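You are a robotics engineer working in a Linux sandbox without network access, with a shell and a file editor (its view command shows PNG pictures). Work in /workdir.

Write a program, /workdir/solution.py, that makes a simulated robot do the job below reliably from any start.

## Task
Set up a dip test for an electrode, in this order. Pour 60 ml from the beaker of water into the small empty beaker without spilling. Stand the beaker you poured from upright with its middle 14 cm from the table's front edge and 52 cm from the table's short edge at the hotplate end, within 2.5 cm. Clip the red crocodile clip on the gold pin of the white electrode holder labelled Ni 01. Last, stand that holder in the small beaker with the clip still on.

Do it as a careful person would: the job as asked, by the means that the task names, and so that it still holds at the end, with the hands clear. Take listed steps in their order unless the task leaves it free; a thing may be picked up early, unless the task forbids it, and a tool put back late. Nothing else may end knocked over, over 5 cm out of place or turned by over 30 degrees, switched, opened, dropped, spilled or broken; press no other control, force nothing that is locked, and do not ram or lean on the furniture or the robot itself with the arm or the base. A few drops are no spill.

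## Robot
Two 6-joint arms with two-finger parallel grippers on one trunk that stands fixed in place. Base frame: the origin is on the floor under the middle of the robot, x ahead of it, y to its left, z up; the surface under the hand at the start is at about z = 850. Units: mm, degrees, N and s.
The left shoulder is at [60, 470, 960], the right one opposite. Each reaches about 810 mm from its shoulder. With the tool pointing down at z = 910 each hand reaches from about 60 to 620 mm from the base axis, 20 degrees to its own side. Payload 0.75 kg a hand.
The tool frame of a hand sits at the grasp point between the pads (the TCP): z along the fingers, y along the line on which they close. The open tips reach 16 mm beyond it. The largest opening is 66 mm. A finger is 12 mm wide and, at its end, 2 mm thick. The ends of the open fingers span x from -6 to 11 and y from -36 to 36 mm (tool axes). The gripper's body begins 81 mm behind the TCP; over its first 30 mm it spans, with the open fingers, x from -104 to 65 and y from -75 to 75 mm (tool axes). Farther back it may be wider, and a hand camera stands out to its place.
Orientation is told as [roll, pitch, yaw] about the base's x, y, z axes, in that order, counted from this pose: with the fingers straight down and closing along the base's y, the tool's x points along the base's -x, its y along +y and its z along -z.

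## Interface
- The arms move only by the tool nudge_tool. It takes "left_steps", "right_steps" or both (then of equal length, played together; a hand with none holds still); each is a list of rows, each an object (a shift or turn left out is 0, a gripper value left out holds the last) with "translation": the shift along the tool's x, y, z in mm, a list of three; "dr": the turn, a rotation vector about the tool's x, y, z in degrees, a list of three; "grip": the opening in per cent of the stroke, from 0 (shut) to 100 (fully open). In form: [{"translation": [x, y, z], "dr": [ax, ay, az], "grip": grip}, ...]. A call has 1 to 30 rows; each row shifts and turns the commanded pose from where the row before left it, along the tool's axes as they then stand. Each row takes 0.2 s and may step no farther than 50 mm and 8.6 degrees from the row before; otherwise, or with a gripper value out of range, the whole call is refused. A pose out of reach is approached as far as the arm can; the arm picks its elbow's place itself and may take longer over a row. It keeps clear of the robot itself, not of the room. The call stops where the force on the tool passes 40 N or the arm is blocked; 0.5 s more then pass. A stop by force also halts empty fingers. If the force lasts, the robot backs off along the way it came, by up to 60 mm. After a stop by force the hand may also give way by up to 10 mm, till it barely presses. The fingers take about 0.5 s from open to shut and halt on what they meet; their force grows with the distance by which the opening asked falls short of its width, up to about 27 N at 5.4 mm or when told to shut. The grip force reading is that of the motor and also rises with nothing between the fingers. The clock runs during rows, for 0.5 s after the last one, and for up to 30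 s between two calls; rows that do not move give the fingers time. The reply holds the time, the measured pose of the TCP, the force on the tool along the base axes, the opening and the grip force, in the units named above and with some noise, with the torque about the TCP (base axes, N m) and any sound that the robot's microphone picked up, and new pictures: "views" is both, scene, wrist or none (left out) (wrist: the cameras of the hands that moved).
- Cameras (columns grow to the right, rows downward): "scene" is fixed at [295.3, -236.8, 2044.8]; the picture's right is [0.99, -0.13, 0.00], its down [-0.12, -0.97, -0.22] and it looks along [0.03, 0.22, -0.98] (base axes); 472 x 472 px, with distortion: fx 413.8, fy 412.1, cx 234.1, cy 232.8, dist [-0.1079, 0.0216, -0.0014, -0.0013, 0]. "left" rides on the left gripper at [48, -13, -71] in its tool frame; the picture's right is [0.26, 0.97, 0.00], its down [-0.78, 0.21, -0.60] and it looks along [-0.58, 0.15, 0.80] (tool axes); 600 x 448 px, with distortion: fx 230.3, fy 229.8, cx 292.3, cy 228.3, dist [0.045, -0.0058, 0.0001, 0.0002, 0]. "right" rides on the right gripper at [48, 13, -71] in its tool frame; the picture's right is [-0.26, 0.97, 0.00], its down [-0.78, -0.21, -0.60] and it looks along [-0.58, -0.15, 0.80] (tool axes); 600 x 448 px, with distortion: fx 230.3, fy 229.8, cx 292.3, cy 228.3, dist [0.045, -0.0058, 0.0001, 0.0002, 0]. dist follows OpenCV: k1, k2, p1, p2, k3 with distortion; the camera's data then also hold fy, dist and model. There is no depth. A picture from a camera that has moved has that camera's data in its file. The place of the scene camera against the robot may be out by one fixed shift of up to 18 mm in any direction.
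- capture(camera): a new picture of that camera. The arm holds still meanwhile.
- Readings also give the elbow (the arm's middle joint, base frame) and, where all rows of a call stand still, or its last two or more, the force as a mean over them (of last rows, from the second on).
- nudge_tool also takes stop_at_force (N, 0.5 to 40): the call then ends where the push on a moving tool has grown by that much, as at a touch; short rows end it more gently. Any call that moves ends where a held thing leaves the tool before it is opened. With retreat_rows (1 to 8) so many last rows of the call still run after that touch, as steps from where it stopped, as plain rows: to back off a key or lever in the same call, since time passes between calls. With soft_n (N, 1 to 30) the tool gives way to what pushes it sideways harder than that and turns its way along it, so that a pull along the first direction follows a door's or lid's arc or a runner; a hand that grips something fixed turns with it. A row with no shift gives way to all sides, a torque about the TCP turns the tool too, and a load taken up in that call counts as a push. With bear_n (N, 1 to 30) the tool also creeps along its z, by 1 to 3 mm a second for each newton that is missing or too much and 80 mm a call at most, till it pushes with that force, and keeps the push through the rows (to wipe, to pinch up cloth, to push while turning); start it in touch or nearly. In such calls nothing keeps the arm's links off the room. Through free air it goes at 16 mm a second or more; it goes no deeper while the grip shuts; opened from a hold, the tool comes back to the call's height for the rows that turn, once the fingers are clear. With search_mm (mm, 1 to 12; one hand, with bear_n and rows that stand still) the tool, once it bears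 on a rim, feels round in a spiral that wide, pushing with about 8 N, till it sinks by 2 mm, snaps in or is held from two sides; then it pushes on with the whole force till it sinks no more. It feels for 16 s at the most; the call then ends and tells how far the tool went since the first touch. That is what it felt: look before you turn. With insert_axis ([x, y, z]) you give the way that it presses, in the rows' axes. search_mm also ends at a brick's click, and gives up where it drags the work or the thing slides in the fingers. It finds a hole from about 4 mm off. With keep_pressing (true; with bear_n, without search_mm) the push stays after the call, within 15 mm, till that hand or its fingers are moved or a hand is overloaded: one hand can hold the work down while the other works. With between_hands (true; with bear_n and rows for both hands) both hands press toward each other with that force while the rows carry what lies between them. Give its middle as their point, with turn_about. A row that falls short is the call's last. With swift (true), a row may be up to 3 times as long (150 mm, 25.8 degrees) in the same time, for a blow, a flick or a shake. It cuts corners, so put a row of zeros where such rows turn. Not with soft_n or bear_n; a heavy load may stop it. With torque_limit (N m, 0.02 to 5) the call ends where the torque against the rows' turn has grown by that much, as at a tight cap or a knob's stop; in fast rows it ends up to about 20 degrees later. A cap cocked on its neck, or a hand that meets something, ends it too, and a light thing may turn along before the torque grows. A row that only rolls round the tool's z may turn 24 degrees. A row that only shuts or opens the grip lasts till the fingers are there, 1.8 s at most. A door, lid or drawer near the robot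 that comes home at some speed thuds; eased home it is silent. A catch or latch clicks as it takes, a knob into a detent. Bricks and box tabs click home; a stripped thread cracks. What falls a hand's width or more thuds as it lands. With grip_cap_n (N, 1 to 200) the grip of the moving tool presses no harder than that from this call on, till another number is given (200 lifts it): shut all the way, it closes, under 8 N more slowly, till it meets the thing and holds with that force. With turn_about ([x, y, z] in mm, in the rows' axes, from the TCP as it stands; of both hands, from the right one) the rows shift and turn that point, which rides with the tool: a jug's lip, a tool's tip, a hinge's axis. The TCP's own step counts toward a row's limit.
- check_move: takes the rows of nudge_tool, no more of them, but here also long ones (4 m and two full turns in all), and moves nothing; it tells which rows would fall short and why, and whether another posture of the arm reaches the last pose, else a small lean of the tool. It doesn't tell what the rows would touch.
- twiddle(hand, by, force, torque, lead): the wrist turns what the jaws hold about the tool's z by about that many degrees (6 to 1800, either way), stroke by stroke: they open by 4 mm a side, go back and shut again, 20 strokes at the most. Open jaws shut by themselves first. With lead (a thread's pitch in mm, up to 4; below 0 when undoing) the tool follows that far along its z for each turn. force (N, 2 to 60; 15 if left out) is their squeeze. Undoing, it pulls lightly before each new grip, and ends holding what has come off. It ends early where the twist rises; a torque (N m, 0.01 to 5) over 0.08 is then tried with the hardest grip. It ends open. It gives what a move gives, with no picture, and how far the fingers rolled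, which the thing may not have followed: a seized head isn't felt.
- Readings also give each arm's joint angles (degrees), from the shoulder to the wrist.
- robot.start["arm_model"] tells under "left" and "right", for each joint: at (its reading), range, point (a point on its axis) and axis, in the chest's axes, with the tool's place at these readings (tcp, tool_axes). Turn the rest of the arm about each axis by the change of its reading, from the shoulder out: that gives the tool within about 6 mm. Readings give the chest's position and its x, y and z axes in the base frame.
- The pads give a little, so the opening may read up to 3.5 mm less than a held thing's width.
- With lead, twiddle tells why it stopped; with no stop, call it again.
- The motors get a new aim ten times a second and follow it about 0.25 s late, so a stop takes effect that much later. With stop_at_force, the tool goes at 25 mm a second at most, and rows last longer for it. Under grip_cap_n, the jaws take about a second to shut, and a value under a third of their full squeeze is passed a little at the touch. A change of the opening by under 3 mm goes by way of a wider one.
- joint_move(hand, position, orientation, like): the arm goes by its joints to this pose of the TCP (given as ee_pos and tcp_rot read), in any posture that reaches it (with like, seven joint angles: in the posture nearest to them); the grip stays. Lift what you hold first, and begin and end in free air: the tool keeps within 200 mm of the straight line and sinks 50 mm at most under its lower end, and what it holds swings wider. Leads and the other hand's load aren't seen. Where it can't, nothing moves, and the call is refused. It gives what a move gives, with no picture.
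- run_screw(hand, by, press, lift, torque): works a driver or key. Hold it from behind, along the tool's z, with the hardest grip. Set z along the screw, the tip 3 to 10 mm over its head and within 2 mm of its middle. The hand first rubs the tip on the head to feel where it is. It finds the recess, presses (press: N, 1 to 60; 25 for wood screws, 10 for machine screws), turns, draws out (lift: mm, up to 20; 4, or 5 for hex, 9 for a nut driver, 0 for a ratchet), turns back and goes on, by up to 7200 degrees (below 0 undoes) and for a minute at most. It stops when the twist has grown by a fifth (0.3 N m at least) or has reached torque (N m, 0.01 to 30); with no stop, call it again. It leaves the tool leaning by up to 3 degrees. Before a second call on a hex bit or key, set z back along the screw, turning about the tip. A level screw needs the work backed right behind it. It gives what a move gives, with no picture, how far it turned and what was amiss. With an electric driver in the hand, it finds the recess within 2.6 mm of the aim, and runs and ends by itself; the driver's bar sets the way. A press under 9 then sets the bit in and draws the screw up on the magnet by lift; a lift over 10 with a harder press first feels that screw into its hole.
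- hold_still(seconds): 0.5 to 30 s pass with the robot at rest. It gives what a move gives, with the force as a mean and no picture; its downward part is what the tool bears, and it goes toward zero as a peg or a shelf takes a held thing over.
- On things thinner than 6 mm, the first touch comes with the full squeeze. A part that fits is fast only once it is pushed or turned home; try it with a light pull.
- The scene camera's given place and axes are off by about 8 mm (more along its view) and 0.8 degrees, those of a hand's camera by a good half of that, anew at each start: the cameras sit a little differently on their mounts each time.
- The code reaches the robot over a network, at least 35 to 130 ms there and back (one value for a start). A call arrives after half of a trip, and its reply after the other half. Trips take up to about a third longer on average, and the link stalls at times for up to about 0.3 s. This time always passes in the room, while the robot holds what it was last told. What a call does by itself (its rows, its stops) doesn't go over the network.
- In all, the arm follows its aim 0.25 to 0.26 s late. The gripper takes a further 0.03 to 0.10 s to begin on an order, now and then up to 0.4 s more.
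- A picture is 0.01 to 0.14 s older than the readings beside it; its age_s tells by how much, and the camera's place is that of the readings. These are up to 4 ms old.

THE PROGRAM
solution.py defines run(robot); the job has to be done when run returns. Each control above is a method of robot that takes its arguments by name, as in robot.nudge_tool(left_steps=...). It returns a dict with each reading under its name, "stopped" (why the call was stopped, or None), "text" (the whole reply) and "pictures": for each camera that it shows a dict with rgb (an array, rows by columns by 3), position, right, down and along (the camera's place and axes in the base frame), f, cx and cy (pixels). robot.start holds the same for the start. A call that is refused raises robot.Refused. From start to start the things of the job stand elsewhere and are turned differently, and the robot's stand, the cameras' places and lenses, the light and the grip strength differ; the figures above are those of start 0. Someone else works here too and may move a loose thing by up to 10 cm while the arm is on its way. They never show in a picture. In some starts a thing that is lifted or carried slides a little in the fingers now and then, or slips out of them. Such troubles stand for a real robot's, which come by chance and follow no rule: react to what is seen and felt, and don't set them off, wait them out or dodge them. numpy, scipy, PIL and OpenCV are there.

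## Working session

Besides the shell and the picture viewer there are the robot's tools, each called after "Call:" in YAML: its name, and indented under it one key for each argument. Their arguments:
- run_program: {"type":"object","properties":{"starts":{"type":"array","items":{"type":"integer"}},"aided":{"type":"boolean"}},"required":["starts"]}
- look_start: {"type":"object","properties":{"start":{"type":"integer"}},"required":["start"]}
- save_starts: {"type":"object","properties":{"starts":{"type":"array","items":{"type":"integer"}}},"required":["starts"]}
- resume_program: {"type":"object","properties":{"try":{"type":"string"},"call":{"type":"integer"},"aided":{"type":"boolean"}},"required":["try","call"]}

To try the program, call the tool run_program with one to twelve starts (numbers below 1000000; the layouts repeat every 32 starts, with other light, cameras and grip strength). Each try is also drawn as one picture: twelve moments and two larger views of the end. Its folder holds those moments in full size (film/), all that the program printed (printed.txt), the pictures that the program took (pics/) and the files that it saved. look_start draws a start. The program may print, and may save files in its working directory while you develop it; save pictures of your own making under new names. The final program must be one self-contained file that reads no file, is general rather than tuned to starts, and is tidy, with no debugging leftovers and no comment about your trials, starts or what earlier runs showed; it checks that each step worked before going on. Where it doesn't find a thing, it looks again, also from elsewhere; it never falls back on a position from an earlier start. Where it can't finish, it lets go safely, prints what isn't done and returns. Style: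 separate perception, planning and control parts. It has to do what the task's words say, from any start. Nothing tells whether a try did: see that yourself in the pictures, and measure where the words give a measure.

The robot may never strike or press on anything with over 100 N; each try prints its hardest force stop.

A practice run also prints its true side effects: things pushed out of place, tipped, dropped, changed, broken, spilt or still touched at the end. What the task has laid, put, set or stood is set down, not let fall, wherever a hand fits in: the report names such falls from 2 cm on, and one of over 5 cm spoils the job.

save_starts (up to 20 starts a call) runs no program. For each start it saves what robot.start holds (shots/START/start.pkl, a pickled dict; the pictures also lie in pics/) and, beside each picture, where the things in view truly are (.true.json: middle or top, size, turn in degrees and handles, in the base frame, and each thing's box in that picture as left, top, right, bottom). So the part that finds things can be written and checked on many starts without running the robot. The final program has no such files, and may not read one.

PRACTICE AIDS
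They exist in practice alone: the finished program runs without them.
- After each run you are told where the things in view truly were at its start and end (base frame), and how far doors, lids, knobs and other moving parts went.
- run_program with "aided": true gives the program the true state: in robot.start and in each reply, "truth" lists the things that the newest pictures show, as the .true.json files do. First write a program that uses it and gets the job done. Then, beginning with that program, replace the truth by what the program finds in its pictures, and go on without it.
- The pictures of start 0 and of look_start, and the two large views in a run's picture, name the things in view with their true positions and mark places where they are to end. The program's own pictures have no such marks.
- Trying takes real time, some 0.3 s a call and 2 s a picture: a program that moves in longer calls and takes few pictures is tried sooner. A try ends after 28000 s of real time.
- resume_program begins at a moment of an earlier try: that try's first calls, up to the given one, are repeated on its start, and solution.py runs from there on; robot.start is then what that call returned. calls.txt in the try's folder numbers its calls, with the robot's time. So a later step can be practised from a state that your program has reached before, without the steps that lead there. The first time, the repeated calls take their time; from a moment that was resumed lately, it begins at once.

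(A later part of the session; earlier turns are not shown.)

```bash
cd /workdir && cat parts/25_fit* parts/30_things* parts/35_small*
```

```text
# ---- fitting outlines

@dataclass
class Line:
    """Points along a thing's edge, the way it runs there, and how it shows in a picture."""

    points: np.ndarray
    along: np.ndarray
    channel: str
    contrast: float


def closed_line(points, channel, contrast):
    along = np.roll(points, -1, 0) - np.roll(points, 1, 0)
    return Line(points, along / np.linalg.norm(along, axis=1, keepdims=True), channel, contrast)


def straight_line(start, end, count, channel, contrast):
    shares = (np.arange(count)[:, None] + 0.5) / count
    return Line(start + shares * (end - start), np.tile(unit(end - start), (count, 1)), channel, contrast)


def line_match(view, line, places, turns, sigma):
    """For each pose and each point of the line, how clearly the picture has an edge along it, and if it is seen."""
    turns = view.pose.rot.T @ turns
    local = line.points @ turns.transpose(0, 2, 1) + view.pose.local(places)[:, None]
    along = line.along @ turns.transpose(0, 2, 1)
    x, y = np.moveaxis(along[..., :2] * local[..., 2:] - local[..., :2] * along[..., 2:], -1, 0)
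    pixels = view.pixels_of(local)
    xx, xy, yy = np.moveaxis(pick(view.edges(line.channel, sigma), pixels), -1, 0)
    lengthwise = np.maximum(xx * x * x + 2 * xy * x * y + yy * y * y, 0) / (x * x + y * y + 1e-9)
    lengthwise, crosswise = np.sqrt(lengthwise), np.sqrt(np.maximum(xx + yy - lengthwise, 0))
    seen = pick(view.free, pixels, cv2.INTER_NEAREST, cv2.BORDER_CONSTANT)
    return seen * (crosswise - lengthwise) / (crosswise + lengthwise + line.contrast), seen


def outline_scores(views, shape, pose, places, turns, blur=0.0):
    """How well a shape fits the pictures at each of some poses near the given one, and how much of it is seen."""
    matches, seen = [], []
    for view in views:
        pixels_per_mm = view.focal[0] / norm(view.pose.pos - pose.pos)
        sigma = max(0.5, 2.0 ** round(math.log2(0.6 * blur * pixels_per_mm + 0.01)))
        for line in shape.lines(pose.local(view.pose.pos)):
            match, visible = line_match(view, line, places, turns, sigma)
            matches.append(match)
            seen.append(visible)
    return np.hstack(matches).mean(1), np.hstack(seen).mean(1)


def fit_outline(views, shape, pose, freedoms, reach, frame=None):
    """The pose near the given one at which a shape fits the pictures best, and how well its seen part does.

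    Each freedom is a shift and a turn in the frame, of about 1 mm at the outline; reach is how many are tried."""
    count = {1: 12, 2: 8, 3: 5, 4: 3}[len(freedoms)]
    step = reach / count
    while True:
        about = frame or pose
        motions = step * (np.indices([2 * count + 1] * len(freedoms)).reshape(len(freedoms), -1).T - count) @ freedoms
        turns = Rotation.from_rotvec(motions[:, 3:] @ about.rot.T, degrees=True).as_matrix()
        places = about.apply(motions[:, :3]) + turns @ (pose.pos - about.pos)
        scores, seen = outline_scores(views, shape, pose, places, turns @ pose.rot, step)
        best = np.argmax(scores)
        pose = Pose(places[best], turns[best] @ pose.rot)
        if step < 0.15:
            return pose, float(scores[best] / max(seen[best], 0.4))
        count = min(count, 3)
        step /= 2


SLIDING = np.eye(6)[:2]
PINCHED = np.array([[1, 0, 0, 0, 0, 0], [0, 0, 1, 0, 0, 0], [0, 0, 0, 0, 1.5, 0]])


def score_at(views, shape, pose):
    """How well the seen part of a shape fits the pictures at just this pose."""
    scores, seen = outline_scores(views, shape, pose, pose.pos[None], pose.rot[None])
    return float(scores[0] / max(seen[0], 0.4))


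def fit_held(views, shape, tool, held, freedoms, reach):
    """The pose in the hand, near the given one, at which a thing fits the pictures best, and how well it does."""
    pose, score = fit_outline(views, shape, tool @ held, freedoms, reach, tool)
    return tool.inverse() @ pose, score


# ---- the beakers

def spout_share(angles):
    """How much of the spout's length stands out from the rim at these angles from it."""
    return np.exp(-(abs(wrap(angles)) / 16) ** 1.7)


@dataclass(frozen=True)
class BeakerKind:
    """A beaker's shape in its own frame: z up from the middle of its foot, x toward its spout."""

    name: str
    radius: float
    rim: float
    height: float

    GLASS = 1.0
    FLOOR = 4.7
    SPOUT = 6.4
    FAINT = 0.05
    CLEAR_FIT = 0.21

    @property
    def bore(self):
        return self.radius - self.GLASS

    @property
    def ml_per_mm(self):
        return math.pi * self.bore ** 2 / 1000

    @property
    def lip(self):
        return np.array([self.rim + self.SPOUT - 1.5, 0.0, self.height - 1])

    def ring(self, radius, height, count=36, spout=0.0):
        angles = np.linspace(-180, 180, count, endpoint=False)
        radii = radius + spout * spout_share(angles)
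        return np.column_stack([radii * np.cos(np.radians(angles)), radii * np.sin(np.radians(angles)), np.full(count, height)])

    def lines(self, eye):
        rim = closed_line(self.ring(self.rim, self.height - 1, 90, self.SPOUT), "light", self.FAINT)
        foot = closed_line(self.ring(self.radius - 0.6, 2.0, 48), "light", self.FAINT)
        if norm(eye[:2]) < 2 * self.radius:
            return [rim, foot]
        near = foot.points[:, :2] @ eye[:2] > 0
        aside = math.degrees(math.acos(self.radius / norm(eye[:2])))
        sides = [self.radius * heading(azimuth_of(eye) + angle) for angle in (aside, -aside)]
        return [rim, replace(foot, points=foot.points[near], along=foot.along[near]),
                *[straight_line(side + 5 * UP, side + (self.height - 10) * UP, 16, "light", self.FAINT) for side in sides]]

    def surface(self):
        walls = [self.ring(self.radius + 0.5, height) for height in np.linspace(0, self.height - 8, 12)]
        return np.vstack([*walls, self.ring(self.rim, self.height, 72, self.SPOUT)])

    def candidates(self, views, centre, half, step=1.5):
        """Beakers of this kind that the pictures may show in a square of the table."""
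        feet = level_patch(centre, half, step, 0)
        votes = sum(ring_votes(view, feet + height * UP, radius, step) * weight for view in views
                    for radius, height, weight in ((self.rim - 1, self.height - 1, 1.0), (self.radius - 1, 1.0, 0.6)))
        return [Beaker(self, foot).refitted(views, 3.0) for foot in feet[peaks(votes, 5, 15)]]


WATER_BEAKER = BeakerKind("beaker of water", 30.0, 33.5, 84.0)
SMALL_BEAKER = BeakerKind("small beaker", 25.0, 28.0, 71.0)


@dataclass
class Beaker:
    kind: BeakerKind
    foot: np.ndarray
    spout: float = 0.0
    score: float = 0.0
    ml: float = 0.0

    @property
    def pose(self):
        return Pose(self.foot, rotation(self.spout * UP))

    @property
    def top(self):
        return self.foot + self.kind.height * UP

    def refitted(self, views, reach):
        pose, score = fit_outline(views, self.kind, self.pose, SLIDING, reach)
        return replace(self, foot=pose.pos, score=score)

    def out_and_over(self, points):
        """How far the points lie outside the rim, and above it."""
        x, y, z = (points - self.foot).T
        rim = self.kind.rim + self.kind.SPOUT * spout_share(np.degrees(np.arctan2(y, x)) - self.spout)
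        return np.hypot(x, y) - rim, z - self.kind.height

    def distance(self, points):
        out, over = self.out_and_over(points)
        return float(np.where((out > 0) & (over > 0), np.hypot(out, over), np.maximum(out, over)).min())


def ring_votes(view, patch, radius, step):
    """How much the picture, laid on a level patch, shows a ring of this radius around each of its points."""
    pixels = view.project(patch)
    xx, xy, yy = np.moveaxis(edge_field(pick(view.channels["light"], pixels), 0.8), -1, 0)
    weight = pick(view.free, pixels, cv2.INTER_NEAREST, cv2.BORDER_CONSTANT) / (xx + yy + 0.02 ** 2)
    y, x = step * (np.indices([2 * round(radius / step) + 7] * 2) - round(radius / step) - 3)
    ring = np.exp(-0.5 * ((np.hypot(x, y) - radius) / (0.7 * step)) ** 2)
    ring /= ring.sum() * (x * x + y * y + 1e-6)
    return (cv2.filter2D((xx - yy) * weight, -1, ring * (x * x - y * y), borderType=cv2.BORDER_CONSTANT)
            + cv2.filter2D(2 * xy * weight, -1, ring * 2 * x * y, borderType=cv2.BORDER_CONSTANT))


def peaks(votes, count, apart):
    """Indices of the highest local maxima."""
    rows, cols = np.nonzero(votes == cv2.dilate(votes, np.ones((apart, apart))))
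    order = np.argsort(-votes[rows, cols])[:count]
    return rows[order], cols[order]


def rim_scores(view, kind, places, spouts):
    """How clearly the rim shows as a bright line, for beakers at these places with these spouts."""
    rings = [kind.ring(kind.rim - 1.2 + out, kind.height - 1, 120, kind.SPOUT) for out in (0, -2.2, 2.2)]
    turns = Rotation.from_euler("z", np.reshape(spouts, (-1, 1)), degrees=True).as_matrix()
    rim, inner, outer = [ring @ turns.transpose(0, 2, 1) + np.reshape(places, (-1, 1, 3)) for ring in rings]
    light = blurred(view.channels["light"], 0.7)
    ridge = view.sample(light, rim) - 0.35 * view.sample(light, inner) - 0.65 * view.sample(light, outer)
    return (view.sees(rim) * ridge / (abs(ridge) + 0.08)).mean(1)


def with_spout(views, beaker):
    """The beaker with its place and spout fitted to its rim, from pictures taken above it."""
    def best(feet, spouts):
        places, angles = np.repeat(feet, len(spouts), 0), np.tile(spouts, len(feet))
        scores = sum(rim_scores(view, beaker.kind, places, angles) for view in views)
        return places[np.argmax(scores)], angles[np.argmax(scores)], scores.reshape(len(feet), -1)

    foot, _, _ = best(level_patch(beaker.foot, 2.4, 0.4, 0).reshape(-1, 3), np.arange(0, 360, 45))
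    foot, spout, scores = best(level_patch(foot, 0.4, 0.4, 0).reshape(-1, 3), np.arange(0, 360, 2))
    scores = scores.max(0)
    lead = (scores.max() - scores[abs(wrap(np.arange(0, 360, 2) - spout)) > 20].max()) / len(views)
    return replace(beaker, foot=foot, spout=float(wrap(spout))), lead


def beaker_in_hand(view, tool, held):
    """The big beaker's pose in the hand: the known one, unless the picture clearly shows that it has slid."""
    along_axis = np.array([[0, 0, 1, 0, 0, 0]])
    slid = tool.inverse() @ fit_outline([view], WATER_BEAKER, tool @ held, along_axis, 48.0)[0]
    fitted, score = max((fit_held([view], WATER_BEAKER, tool, start, PINCHED, 6.0) for start in (held, slid)), key=lambda fit: fit[1])
    ends = np.array([0 * UP, WATER_BEAKER.lip])
    clear = score > max(0.18, score_at([view], WATER_BEAKER, tool @ held) + 0.06)
    return fitted if clear and np.linalg.norm(fitted.apply(ends) - held.apply(ends), axis=1).mean() > 3.5 else held


def water_in(views, beaker):
    """Millilitres in a standing beaker, read from where the bluish water ends on its far wall."""
    kind, heights = beaker.kind, np.arange(7.0, beaker.kind.height - 6, 0.25)
    ring = kind.ring(kind.bore - 0.6, 0.0, 72)
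    slopes = []
    for view in views:
        far_side = ring[ring[:, 0] < -4] @ rotation(azimuth_of(view.pose.pos - beaker.foot) * UP).T
        wall = beaker.foot + far_side + heights[:, None, None] * UP
        slope = 4 * ndimage.gaussian_filter1d(view.sample(blurred(view.channels["red"], 0.7), wall), 3, axis=0, order=1)
        slopes.append((np.clip(slope, -0.05, 0.05) * view.sees(wall)).mean(1))
    slope = np.sum(slopes, 0)
    if slope.max() < 0.005:
        return 0.0
    top = np.maximum(slope - 0.7 * slope.max(), 0) * (abs(heights - heights[np.argmax(slope)]) < 4)
    return float(top @ heights / top.sum() - kind.FLOOR) * kind.ml_per_mm


# ---- the electrode holder and the clip

def rod(start, end, radius, end_radius=None):
    """Points on the two ends of a round rod."""
    start, end = [np.array(point if np.ndim(point) else [point, 0, 0], float) for point in (start, end)]
    across = np.array([np.cross(UP, unit(end - start)), UP])
    ring = np.array([heading(angle)[:2] for angle in range(0, 360, 15)]) @ across
    return np.vstack([start + radius * ring, end + (end_radius or radius) * ring])


def block(xs, ys, zs):
    return np.array([[x, y, z] for x in xs for y in ys for z in zs], float)


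@dataclass(eq=False)
class Solid:
    """An opaque thing's convex parts, each with the channel and contrast of its outline. x runs along it."""

    name: str
    parts: list
    red_spot: float
    height: float
    dip: float
    rolls: tuple

    CLEAR_FIT = 0.26

    def lying(self, spot, azimuth, roll=0.0):
        """Its pose as it lies on the table with its red part over the spot."""
        rot = rotation(azimuth * UP) @ rotation([0, self.dip, 0]) @ rotation([roll, 0, 0])
        return Pose(at_height(spot, self.height) - self.red_spot * rot[:, 0], rot)

    def surface(self):
        return np.vstack([np.linspace(*np.split(points, 2), 7).reshape(-1, 3)[::2] for points, _, _ in self.parts])

    def lines(self, eye):
        ahead = unit(-eye)
        aside = unit(np.cross(ahead, [0.6, 0.8, 0.01]))
        axes = np.array([aside, np.cross(ahead, aside)])

        def flat(points):
            return (points - eye) @ axes.T / ((points - eye) @ ahead)[:, None]

        hulls = [ConvexHull(flat(points)) for points, _, _ in self.parts]
        lines = []
        for (points, channel, contrast), hull in zip(self.parts, hulls):
            corners = points[np.append(hull.vertices, hull.vertices[0])]
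            sides = np.diff(corners, axis=0)
            lengths = np.linalg.norm(sides, axis=1)
            places = np.interp(np.arange(0.7, lengths.sum(), 1.5), np.cumsum([0, *lengths]), np.arange(len(corners)))
            side = places.astype(int)
            samples = corners[side] + (places - side)[:, None] * sides[side]
            free = np.ones(len(samples), bool)
            for (_, other_channel, _), other in zip(self.parts, hulls):
                if other is not hull and (channel != "red" or other_channel == "red"):
                    free &= (flat(samples) @ other.equations[:, :2].T + other.equations[:, 2]).max(1) > 0.4 / norm(eye)
            if free.any():
                lines.append(Line(samples[free], (sides / lengths[:, None])[side[free]], channel, contrast))
        return lines

    def candidates(self, views, centre, half):
        """The ways in which the pictures may show this thing lying in a square of the table."""
        patch = level_patch(centre, half, 1.0, self.height)
        seen = [view.sees(patch) / ((patch - view.pose.pos) ** 2).sum(-1) for view in views]
        red = sum(weight * np.clip(view.sample(view.channels["red"], patch), 0, 0.5) for view, weight in zip(views, seen))
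        found = []
        for spot in patch[peaks(blurred(red / (sum(seen) + 1e-7), 4.0), 4, 15)]:
            poses = [self.lying(spot, azimuth, roll) for roll in self.rolls for azimuth in range(0, 360, 10)]
            scores = [outline_scores(views, self, pose, pose.pos[None], pose.rot[None], 2.0)[0][0] for pose in poses]
            found += [Lying(self, poses[index]).refitted(views, 5.0) for index in np.argsort(scores)[-2:]]
        return found


PIN_TIP, PLATE_TIP, CLIPPED = -26.5, 91.5, -14.5
HOLDER = Solid("electrode holder", [(rod(-6.5, 6.5, 7.5), "red", 0.08),
                                    (rod(6.5, 78.5, 5.0), "light", 0.25),
                                    (rod(PIN_TIP, -6.5, 1.0), "light", 0.15),
                                    (block((78.5, PLATE_TIP), (-0.3, 0.3), (-4, 4)), "light", 0.5)], 0.0, 7.5, 2.0, (0,))
CLIP = Solid("red clip", [(rod(-39, -16, 5.5), "red", 0.08),
                          (rod(-52, -39, 3.6), "red", 0.08),
                          (rod([-18, -4, 0], [-37, -16, 0], 2.0), "red", 0.08),
                          (block((-16, 0), (-3.25, 3.25), (-2.5, 2.5)), "light", 0.2)], -27.0, 5.5, 0.0, (0, -90, 180))
LYING = np.array([[1, 0, 0, 0, 0, 0], [0, 1, 0, 0, 0, 0], [0, 0, 0, 0, 0, 1.5]])
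HELD_BY_CAP = np.array([[1, 0, 0, 0, 0, 0], [0, 0, 1, 0, 0, 0], [0, 0, 0, 0, 1.0, 0], [0, 0, 0, 0.5, 0, 0.5]])
LEANING = np.array([[1, 0, 0, 0, 0, 0], [0, 1, 0, 0, 0, 0], [0, 0, 0, 0.7, 0, 0], [0, 0, 0, 0, 0.7, 0]])


@dataclass
class Lying:
    """A solid that lies on the table."""

    kind: Solid
    pose: Pose
    score: float = 0.0

    @property
    def top(self):
        return self.pose.apply([self.kind.red_spot, 0, 0])

    def refitted(self, views, reach):
        return Lying(self.kind, *fit_outline(views, self.kind, self.pose, LYING, reach, Pose(self.top, np.eye(3))))


def clip_on_pin(views, holder):
    """The clip's pose in the holder's frame that fits the pictures best around the pin, and how well it does."""
    fits = [fit_outline(views, CLIP, holder @ Pose(np.array([CLIPPED, 0, 0]), rotation([roll, 0, 0])), np.eye(6)[:3], 2.5)
            for roll in range(0, 360, 30)]
    pose, score = max(fits, key=lambda fit: fit[1])
    return holder.inverse() @ pose, score


def is_clipped(views, holder):
    return clip_on_pin(views, holder)[1] > 0.2


def holder_in_beaker(views, small):
    """The pose of a holder that leans in the small beaker that fits the pictures best, and how well it does."""
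    poses = []
    for azimuth in range(0, 360, 8):
        for lean in (20, 25, 30):
            rot = rotation(azimuth * UP) @ rotation([0, 90 - lean, 0])
            tip = small.foot + (small.kind.height * math.tan(math.radians(lean)) - 20) * heading(azimuth) + small.kind.FLOOR * UP
            poses.append(Pose(tip - PLATE_TIP * rot[:, 0], rot))
    scores = [outline_scores(views, HOLDER, pose, pose.pos[None], pose.rot[None], 3.0)[0][0] for pose in poses]
    fits = [fit_outline(views, HOLDER, poses[index], LEANING, 4.0, Pose(poses[index].apply([45, 0, 0]), np.eye(3)))
            for index in np.argsort(scores)[-3:]]
    return max(fits, key=lambda fit: fit[1])
```

```bash
cd /workdir && cat parts/50_plan* parts/55_moves*
```

```text
# ================================================================= planning

def hand_points(opening):
    """Points on the outside of the gripper, in the tool frame."""
    points = []
    for back in np.linspace(0, 97, 17):
        xs = np.linspace(-1.5 - 0.36 * back, 9.5 + 0.22 * back + 0.15 * max(back - 35, 0), 6)
        for y in (opening / 2 + 0.09 * back, opening / 2 + 2 + 0.46 * back):
            points += [[x, side * y, 16 - back] for x in xs for side in (1, -1)]
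    for z in (-81, -111):
        points += [[x, y, z] for x in np.linspace(-104, 65, 9) for y in np.linspace(-75, 75, 9)]
    points += [[x, y, -66] for x in (38, 60) for y in (-25, 0, 25)]
    points += [[*(50 * heading(angle))[:2], z] for angle in range(0, 360, 45) for z in (-140, -175, -210)]
    return np.array(points, float)


def arm_points(calibration, q, hand):
    """Points on the outside of a forearm and of its hand at these joint readings."""
    _, joints, axes = calibration.chain.links(q)
    across = np.array([axes[2], np.cross(axes[2], axes[3])])
    girth = 48 * np.array([heading(angle)[:2] for angle in range(0, 360, 60)]) @ across
    forearm = np.linspace(joints[2], joints[3], 9)[:, None] + girth + calibration.values[12:]
    return np.vstack([calibration.tool(q).apply(hand), forearm.reshape(-1, 3)])


def sampled(poses, step=12.0, angle=4.0):
    """Poses at short intervals along the straight lines through the given ones."""
    samples = [poses[0]]
    for start, end in zip(poses, poses[1:]):
        distance, turn = start.gap(end)
        count = max(1, math.ceil(distance / step), math.ceil(turn / angle))
        samples += [start.toward(end, (index + 1) / count) for index in range(count)]
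    return samples


def strain(chain, q):
    """Grows where the wrist or the elbow is nearly straight, or a joint is near its end."""
    return max(0.0, 20 - abs(q[4])) / 10 + max(0.0, 45 - q[2]) / 8 + max(0.0, 10 - chain.room(q)) / 5


@dataclass
class Space:
    """The room in which one arm may move, with what it has to keep clear of."""

    calibration: Calibration
    hand: np.ndarray
    other_arm: cKDTree
    beakers: list
    back: float
    floor: float = 25.0
    gap: float = 20.0

    def margin(self, q):
        """By how much the arm keeps its distances at these joint readings."""
        points = arm_points(self.calibration, q, self.hand)
        height = points[:, 2] - TABLE_Z
        return min(height.min() - self.floor,
                   np.maximum(self.back - points[:, 0], height - EQUIPMENT_HEIGHT).min(),
                   self.other_arm.query(points, distance_upper_bound=80)[0].min() - 30,
                   *[beaker.distance(points) - self.gap for beaker in self.beakers])

    def line(self, poses, q):
        """Postures that take the tool smoothly and freely through the poses from near q, or None."""
        postures = []
        for pose in sampled(poses):
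            q = nearest(self.calibration.postures(pose), q)
            if q is None or (postures and abs(q - postures[-1]).max() > 20):
                return None
            postures.append(q)
        return postures if all(self.margin(q) >= 0 for q in postures[::-1]) else None

    def strain(self, *poses):
        """The strain of the easiest postures for these poses, added up; infinite out of reach."""
        return sum(min((strain(self.calibration.chain, q) for q in self.calibration.postures(pose)), default=math.inf)
                   for pose in poses)

    def ways_to(self, start, pose):
        """The free routes to each posture for a pose."""
        goals = sorted(self.calibration.postures(pose), key=lambda q: strain(self.calibration.chain, q) + abs(q - start).max() / 200)
        return filter(None, (self.route(start, q) for q in goals if self.margin(q) >= 0))

    def route(self, start, goal):
        """Postures to swing through on a free way from start to goal, or None."""
        least = min(0.0, self.margin(start) - 1)

        def free(a, b):
            return all(self.margin(q) >= least for q in np.linspace(a, b, 2 + int(abs((b - a) * [2, 2, 2, 1, 1, 1]).max() / 4)))

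        for lift, fold in ((0, 0), (7, 0), (15, 0), (25, 0), (25, 25), (45, 35)):
            way = [start, *[q + [0, -lift, fold, 0, 0, 0] for q in (start, goal) if lift], goal]
            if all(self.calibration.chain.room(q) > 0 for q in way[1:]) and all(map(free, way, way[1:])):
                return way[1:]
        return None

    def hides(self, camera, target, radius):
        """Whether the other arm stands in the cone from the camera to a ball around the target."""
        shares = np.linspace(0.1, 0.95, 12)
        return bool((self.other_arm.query(camera + shares[:, None] * (target - camera))[0] < 10 + shares * radius).any())

    def viewpoint(self, start, target, distances, cost, radius=30.0):
        """A route to a posture whose camera sees the target; cost rates the line of sight."""
        mount = self.calibration.mount()
        sight = rotation([0, -17, 0]) @ UP
        options = []
        for azimuth in range(-180, 180, 15):
            for lean in range(-80, 61, 10):
                rot = tool_rotation(azimuth, lean)
                for rank, distance in enumerate(distances):
                    camera = target - distance * rot @ sight
                    for q in self.calibration.postures(Pose(camera - rot @ (mount.pos * [1, 0, 1]), rot)):
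                        effort = abs(q - start).max() / 120 + strain(self.calibration.chain, q)
                        options.append((cost(rot @ sight) + 0.7 * rank + effort, camera, q))
        for _, camera, q in sorted(options, key=lambda option: option[0]):
            if self.margin(q) >= 0 and not self.hides(camera, target, radius):
                way = self.route(start, q)
                if way:
                    return way
        return None


def cheapest(options):
    """The options that can be had, cheapest first; each begins with its cost."""
    return sorted((option for option in options if option[0] < math.inf), key=lambda option: option[0])


def touching(space, gap=6.0):
    """The space for work at the table's top."""
    return replace(space, floor=-6.0, gap=gap)


# ---- handling the beaker of water

CARRY_HEIGHT = 20.0
OUTFLOW_HEIGHT = 81.0
BEAKER_HOLDS = ((38.0, 60.0), (45.0, 67.0))


def beaker_holds():
    """Poses of the beaker in the hand: held low from the side, with its spout more or less aside."""
    return [Pose(height * UP, tool_rotation(-aside, lean)).inverse()
            for height, lean in BEAKER_HOLDS for aside in range(-60, 61, 15)]


def hand_at(held, foot, spout):
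    """The tool's pose that has the held beaker upright at this place."""
    return Pose(foot, rotation(spout * UP)) @ held.inverse()


def side_approach(grasp):
    """Poses that take the open hand from above down behind a beaker and around it."""
    behind = grasp.shifted(-55 * heading(azimuth_of(grasp.rot[:, 2])))
    return [behind.shifted(100 * UP), behind, grasp]


def with_beaker(space, held):
    """The space of a hand that carries the beaker."""
    return replace(space, hand=np.vstack([hand_points(2 * WATER_BEAKER.radius), held.apply(WATER_BEAKER.surface())]),
                   beakers=[beaker for beaker in space.beakers if beaker.kind is not WATER_BEAKER], floor=12.0, gap=4.0)


def beaker_pickups(space, start, water, held):
    """Free routes to the approach of a hold, each with the posture once the beaker is lifted."""
    grasp = water.pose @ held.inverse()
    approach = side_approach(grasp)
    beside = replace(with_beaker(space, held), hand=hand_points(STROKE), gap=7.0)
    for route in space.ways_to(start, approach[0]):
        postures = beside.line([*approach, grasp.shifted(CARRY_HEIGHT * UP)], route[-1])
        if postures:
            yield route, postures[-1]


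def upright_way(space, q, held, foot, spout):
    """Postures that carry the beaker upright and low to a place, straight or by a detour, or None."""
    start, end = space.calibration.tool(q), hand_at(held, foot, spout)
    halfway = start.toward(end, 0.5)
    aside = heading(azimuth_of(end.pos - start.pos) + 90)
    return next(filter(None, (space.line([start, halfway.shifted(detour * aside), end], q) for detour in (0, 35, -35, 70, -70))), None)


def tilt_leaving(ml):
    """The tilt at which this much water stays in the big beaker."""
    bore = WATER_BEAKER.bore
    across = np.linspace(-bore, bore, 101)
    tilts = np.arange(0.0, 85.0, 0.5)
    depths = OUTFLOW_HEIGHT - WATER_BEAKER.FLOOR - np.tan(np.radians(tilts))[:, None] * (bore - across)
    staying = np.maximum(depths, 0) @ (2 * np.sqrt(bore ** 2 - across ** 2)) * (across[1] - across[0]) / 1000
    return float(np.interp(-ml, -staying, tilts))


@dataclass
class Pour:
    """A pour over the spout in one direction, with the lip as low over the small beaker as is safe."""

    small: Beaker
    direction: float
    first_flow: float
    held: Pose
    outside: np.ndarray

    GAP = 5.0

    def pose(self, tilt):
        ahead = heading(self.direction)
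        rot = rotation(tilt * np.cross(UP, ahead)) @ rotation(self.direction * UP)
        back = np.interp(tilt, [0, self.first_flow - 4], [54, 6])
        lip = at_height(self.small.foot - back * ahead, self.small.kind.height)
        tool = Pose(lip - rot @ WATER_BEAKER.lip, rot) @ self.held.inverse()
        out, over = self.small.out_and_over(tool.apply(self.outside))
        lift = max((self.GAP - over - 3 * np.maximum(out - self.GAP, 0)).max(), CARRY_HEIGHT - self.small.kind.height - over.min())
        return tool.shifted(lift * UP)

    def poses(self, start, end):
        return [self.pose(tilt) for tilt in np.linspace(start, end, 2 + int(abs(end - start) / 3))]

    def fall(self, tilt):
        """How far above the small beaker's rim the lip is."""
        return (self.pose(tilt) @ self.held).apply(WATER_BEAKER.lip)[2] - TABLE_Z - self.small.kind.height


def pour_options(space, held, small, tilts):
    """The pours that a hold allows between two tilts, with their costs."""
    outside = with_beaker(space, held).hand
    for direction in range(-180, 180, 15):
        pour = Pour(small, direction, tilts[0], held, outside)
        cost = space.strain(pour.pose(tilts[1] + 6))
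        if cost < math.inf:
            yield cost + space.strain(pour.pose(0), pour.pose(tilts[0])) + sum(map(pour.fall, tilts)) / 8, pour


def pour_way(space, q, pour, last_tilt):
    """Postures that carry the lifted beaker to a pour's start, and those of the pour itself, or None."""
    space = with_beaker(space, pour.held)
    carry = upright_way(replace(space, gap=8.0), q, pour.held, (pour.pose(0) @ pour.held).pos, pour.direction)
    tipping = carry and replace(space, gap=2.0).line(pour.poses(0, last_tilt + 6), carry[-1])
    return (carry, tipping) if tipping else None


def plan_pour(space, start, water, small, tilts):
    """The best way to pick the beaker up and pour: the route to it, the pour and its postures, or None."""
    options, pickups = [], {}
    for index, held in enumerate(beaker_holds()):
        cost = space.strain(*side_approach(water.pose @ held.inverse()))
        if cost < math.inf:
            pickups[index] = list(beaker_pickups(space, start, water, held))
        if pickups.get(index):
            options += [(cost / 2 + more + abs(wrap(pour.direction - water.spout)) / 90, index, pour)
                        for more, pour in pour_options(space, held, small, tilts)]
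    for _, index, pour in cheapest(options)[:40]:
        for route, lifted in pickups[index]:
            way = pour_way(space, lifted, pour, tilts[1])
            if way:
                return route, pour, way[0] + way[1]
    return None


def plan_pour_from_hand(space, q, held, small, tilts):
    """The best pour for the beaker as it is held, and the postures that carry it to its start, or None."""
    spout = azimuth_of((space.calibration.tool(q) @ held).rot[:, 0])
    options = [(cost + abs(wrap(pour.direction - spout)) / 90, pour) for cost, pour in pour_options(space, held, small, tilts)]
    for _, pour in cheapest(options):
        way = pour_way(space, q, pour, tilts[1])
        if way:
            return pour, way[0]
    return None


def standing_way(space, q, held, place, spout):
    """Postures that carry the beaker over a place where the hand can then let it go, or None."""
    carrying = replace(with_beaker(space, held), gap=8.0)
    way = upright_way(carrying, q, held, at_height(place, CARRY_HEIGHT), spout)
    leaving = side_approach(hand_at(held, place, spout))[::-1]
    return way if way and replace(carrying, hand=hand_points(STROKE)).line(leaving, way[-1]) else None


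def plan_standing(space, q, held, places, spouts):
    """A way to stand the held beaker at the first place that has room: its postures, the place and the spout."""
    spout_now = azimuth_of((space.calibration.tool(q) @ held).rot[:, 0])
    for place in places:
        options = [(space.strain(*side_approach(hand_at(held, place, spout))) + abs(wrap(spout - spout_now)) / 90, spout)
                   for spout in spouts]
        for _, spout in cheapest(options):
            way = standing_way(space, q, held, place, spout)
            if way:
                return way, place, spout
    return None


def plan_move(space, start, water, places, spouts):
    """A way to pick the beaker up and stand it anew: the route to it, the hold, the place and the spout, or None."""
    holds = [Pose(height * UP, tool_rotation(aside, lean)).inverse() for height, lean in BEAKER_HOLDS for aside in range(-180, 180, 15)]
    for _, held in cheapest((space.strain(*side_approach(water.pose @ held.inverse())), held) for held in holds):
        for route, lifted in beaker_pickups(space, start, water, held):
            standing = plan_standing(space, lifted, held, places, spouts)
            if standing:
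                return route, held, *standing[1:]
    return None


def plan_turn(space, start, water, small, goal, tilts):
    """A move of the beaker after which a pour can be planned; failing that, one that brings that nearer."""
    best = azimuth_of(goal - space.calibration.chain.shoulder) - 30
    moves = []
    near_goal = max((goal + 55 * heading(angle) for angle in (30, 90)), key=lambda place: norm(place - small.foot))
    for place in (water.foot, near_goal):
        for spout in best + np.array([0, -45, 45, -75, 75, -105, 105, -135]):
            move = plan_move(space, start, water, [place], [spout])
            turned = replace(water, foot=place, spout=spout)
            if move and plan_pour(replace(space, beakers=[turned, small]), start, turned, small, tilts):
                return move
            moves += [move] if move else []
    return min(moves, key=lambda move: abs(wrap(move[3] - best)), default=None)


def places_around(goal, small, reaches=(8, 16)):
    """The goal and the places near it, first those that leave the small beaker room."""
    places = [goal] + [goal + reach * heading(angle) for reach in reaches for angle in range(0, 360, 60)]
    return sorted(places, key=lambda place: norm(place - goal) + 2 * max(0.0, 85 - norm(place - small.foot)))


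# ---- handling the clip and the holder

CLIP_OPENING, HOLDER_OPENING = 38.0, 32.0
PIN_GAP = 7.0
HOVER = 100.0


def top_grasp(pose, along, lean, turn=0.0, aside=0.0, roll=0.0):
    """The tool over a place along a lying thing, with its fingertips just clear of the table."""
    rot = rotation(roll * pose.rot[:, 0]) @ tool_rotation(azimuth_of(pose.rot[:, 0]) + turn, lean)
    tips = block((-1.5, 9.5), (-HOLDER_OPENING / 2, HOLDER_OPENING / 2), (16,)) @ rot.T
    grasp = Pose(pose.apply([along, 0, 0]) - rot @ [4, 0, 11] + aside, rot)
    return grasp.shifted((TABLE_Z + 1.3 - grasp.pos[2] - tips[:, 2].min()) * UP)


def clip_grasp(clip, lean):
    """The clip's body and lever between the fingers, its jaws in the camera's view."""
    return top_grasp(clip, -31.0, lean, aside=-5.5 * clip.rot[:, 1] * [1, 1, 0])


def holder_grasp(holder, lean):
    """The holder's cap between the fingers, with the hand leaning back over the pin."""
    return top_grasp(holder, 0.0, -lean, turn=180.0)


def top_pickups(space, start, grasp, opening):
    """Free routes to a place above a grasp, each with the posture at the grasp."""
    hover = grasp.shifted(HOVER * UP)
    for route in space.ways_to(start, hover):
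        way = replace(touching(space), hand=hand_points(opening)).line([hover, grasp], route[-1])
        if way:
            yield route, way[-1]


def without_roll(held):
    """A held thing's pose in the hand, turned about its length so that its y axis goes with the hand's."""
    along = held.rot[:, 0]
    up = unit(np.cross(along, [0, -np.sign(along[0]), 0]))
    return Pose(held.pos, np.column_stack([along, np.cross(up, along), up]))


def before_pin(holder, held, distance):
    """The tool's pose that has the held clip in line with the pin, its jaws' tip this far from the pin's."""
    return Pose(holder.apply([PIN_TIP - distance, 0, 0]), holder.rot) @ without_roll(held).inverse()


def low_way(space, q, end, height=22.0):
    """Postures that lift the tool a little, take it over a pose and lower it there, or None."""
    start = space.calibration.tool(q)
    top = max(start.pos[2], end.pos[2] + height) - TABLE_Z
    return space.line([start, replace(start, pos=at_height(start.pos, top)), replace(end, pos=at_height(end.pos, top)), end], q)


def plan_clipping(space, start, clip, holder):
    """A route to the clip from which the hand can take it to the pin and push it on, and the hand's lean, or None."""
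    low = replace(touching(space), hand=hand_points(CLIP_OPENING - 8))
    for _, lean in cheapest((space.strain(clip_grasp(clip, lean).shifted(HOVER * UP)) + abs(lean - 10) / 20, lean) for lean in (10, 20, 30, 0)):
        held = clip_grasp(clip, lean).inverse() @ clip
        ready, pushed = before_pin(holder, held, PIN_GAP), before_pin(holder, held, PIN_TIP - CLIPPED - 4)
        for route, q in top_pickups(space, start, clip_grasp(clip, lean), CLIP_OPENING):
            way = low_way(low, q, ready)
            if way and low.line([ready, pushed, pushed.shifted(HOVER * UP)], way[-1]):
                return route, lean
    return None


def holder_upright(held, tip, azimuth, tilt):
    """The tool's pose, leaning toward the azimuth, that has the held holder's tip here and its top tilted back."""
    rise = math.degrees(math.atan2(held.rot[2, 0], held.rot[0, 0]))
    rot = tool_rotation(azimuth, 90 - rise + tilt)
    return Pose(tip - rot @ held.apply([PLATE_TIP, 0, 0]), rot)


def dip_poses(held, small, azimuth, tilt):
    """The tool with the holder's tip over the small beaker, with it on the bottom, and drawn back afterward."""
    over = holder_upright(held, at_height(small.foot, small.kind.height + 16), azimuth, tilt)
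    down = holder_upright(held, at_height(small.foot + 4 * heading(azimuth), 4.0), azimuth, tilt)
    away = down.shifted(-75 * down.rot[:, 2])
    return over, down, away


def with_holder(space, held):
    """The space of a hand that carries the holder with the clip on it."""
    load = np.vstack([HOLDER.surface(), CLIP.surface() + [CLIPPED, 0, 0]])
    return replace(space, hand=np.vstack([hand_points(15), held.apply(load)]), floor=20.0, gap=10.0)


def plan_dip(space, q, held, small):
    """A way from the lifted holder to the small beaker: the route to its rim, the hand's azimuth and the tilt, or None."""
    options = [(space.strain(*dip_poses(held, small, azimuth, tilt)) + abs(azimuth - 85) / 40 + abs(tilt - 16) / 6, azimuth, tilt)
               for azimuth in range(10, 161, 15) for tilt in (16, 8, 0)]
    beside = replace(touching(space, 4.0), hand=hand_points(HOLDER_OPENING))
    for _, azimuth, tilt in cheapest(options):
        poses = dip_poses(held, small, azimuth, tilt)
        for route in with_holder(space, held).ways_to(q, poses[0]):
            if beside.line(poses, route[-1]):
                return route, azimuth, tilt
    return None


def plan_holder(space, start, holder, small):
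    """A route to the holder from which the hand can stand it in the small beaker, and the hand's lean, or None."""
    for lean in (33, 24, 15):
        grasp = holder_grasp(holder, lean)
        for route, _ in top_pickups(space, start, grasp, HOLDER_OPENING):
            if plan_dip(space, route[-1], grasp.inverse() @ holder, small):
                return route, lean
    return None


def plan_laying(space, q, held, grasp):
    """A way to lay the held holder down near where it was grasped: the route to above that place and the tool there, or None."""
    carrying = with_holder(space, held)
    for shift in [distance * heading(angle) for distance in (0, 40, 80) for angle in (-90, -135, 180, 0)]:
        down = grasp.shifted(shift)
        for route in carrying.ways_to(q, down.shifted(HOVER * UP)):
            if touching(carrying).line([down.shifted(HOVER * UP), down], route[-1]):
                return route, down
    return None


def plan_room(space, start, holder, clip, small, suits):
    """A way to draw the holder from the small beaker to a place that suits: the route, the grasp and the shift, or None."""
    away = azimuth_of(holder.apply([30, 0, 0]) - small.foot)
    grasps = [top_grasp(holder, along, lean, turn, roll=roll)
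              for roll in (0, 12, -12) for along in (30, 0, 60) for lean in (0, 15, -15, 30, -30) for turn in (0, 180)]
    pickups = [(grasp, *pickup) for grasp in grasps if space.strain(grasp.shifted(HOVER * UP)) < math.inf
               for pickup in top_pickups(space, start, grasp, HOLDER_OPENING)]
    for shift in [distance * heading(away + angle) for distance in (30, 50, 70) for angle in (0, -40, 40, -80, 80)]:
        swept = np.vstack([holder.shifted(share * shift).apply(HOLDER.surface()) for share in (0.25, 0.5, 0.75, 1)])
        if clip is not None and cKDTree(swept).query(clip.apply(CLIP.surface()))[0].min() < 12:
            continue
        if small.distance(swept) < 0 or not suits(holder.shifted(shift)):
            continue
        for grasp, route, q in pickups:
            leaving = [grasp, grasp.shifted(shift), grasp.shifted(shift + HOVER * UP)]
            if replace(touching(space), hand=hand_points(HOLDER_OPENING)).line(leaving, q):
                return route, grasp, shift
    return None
```

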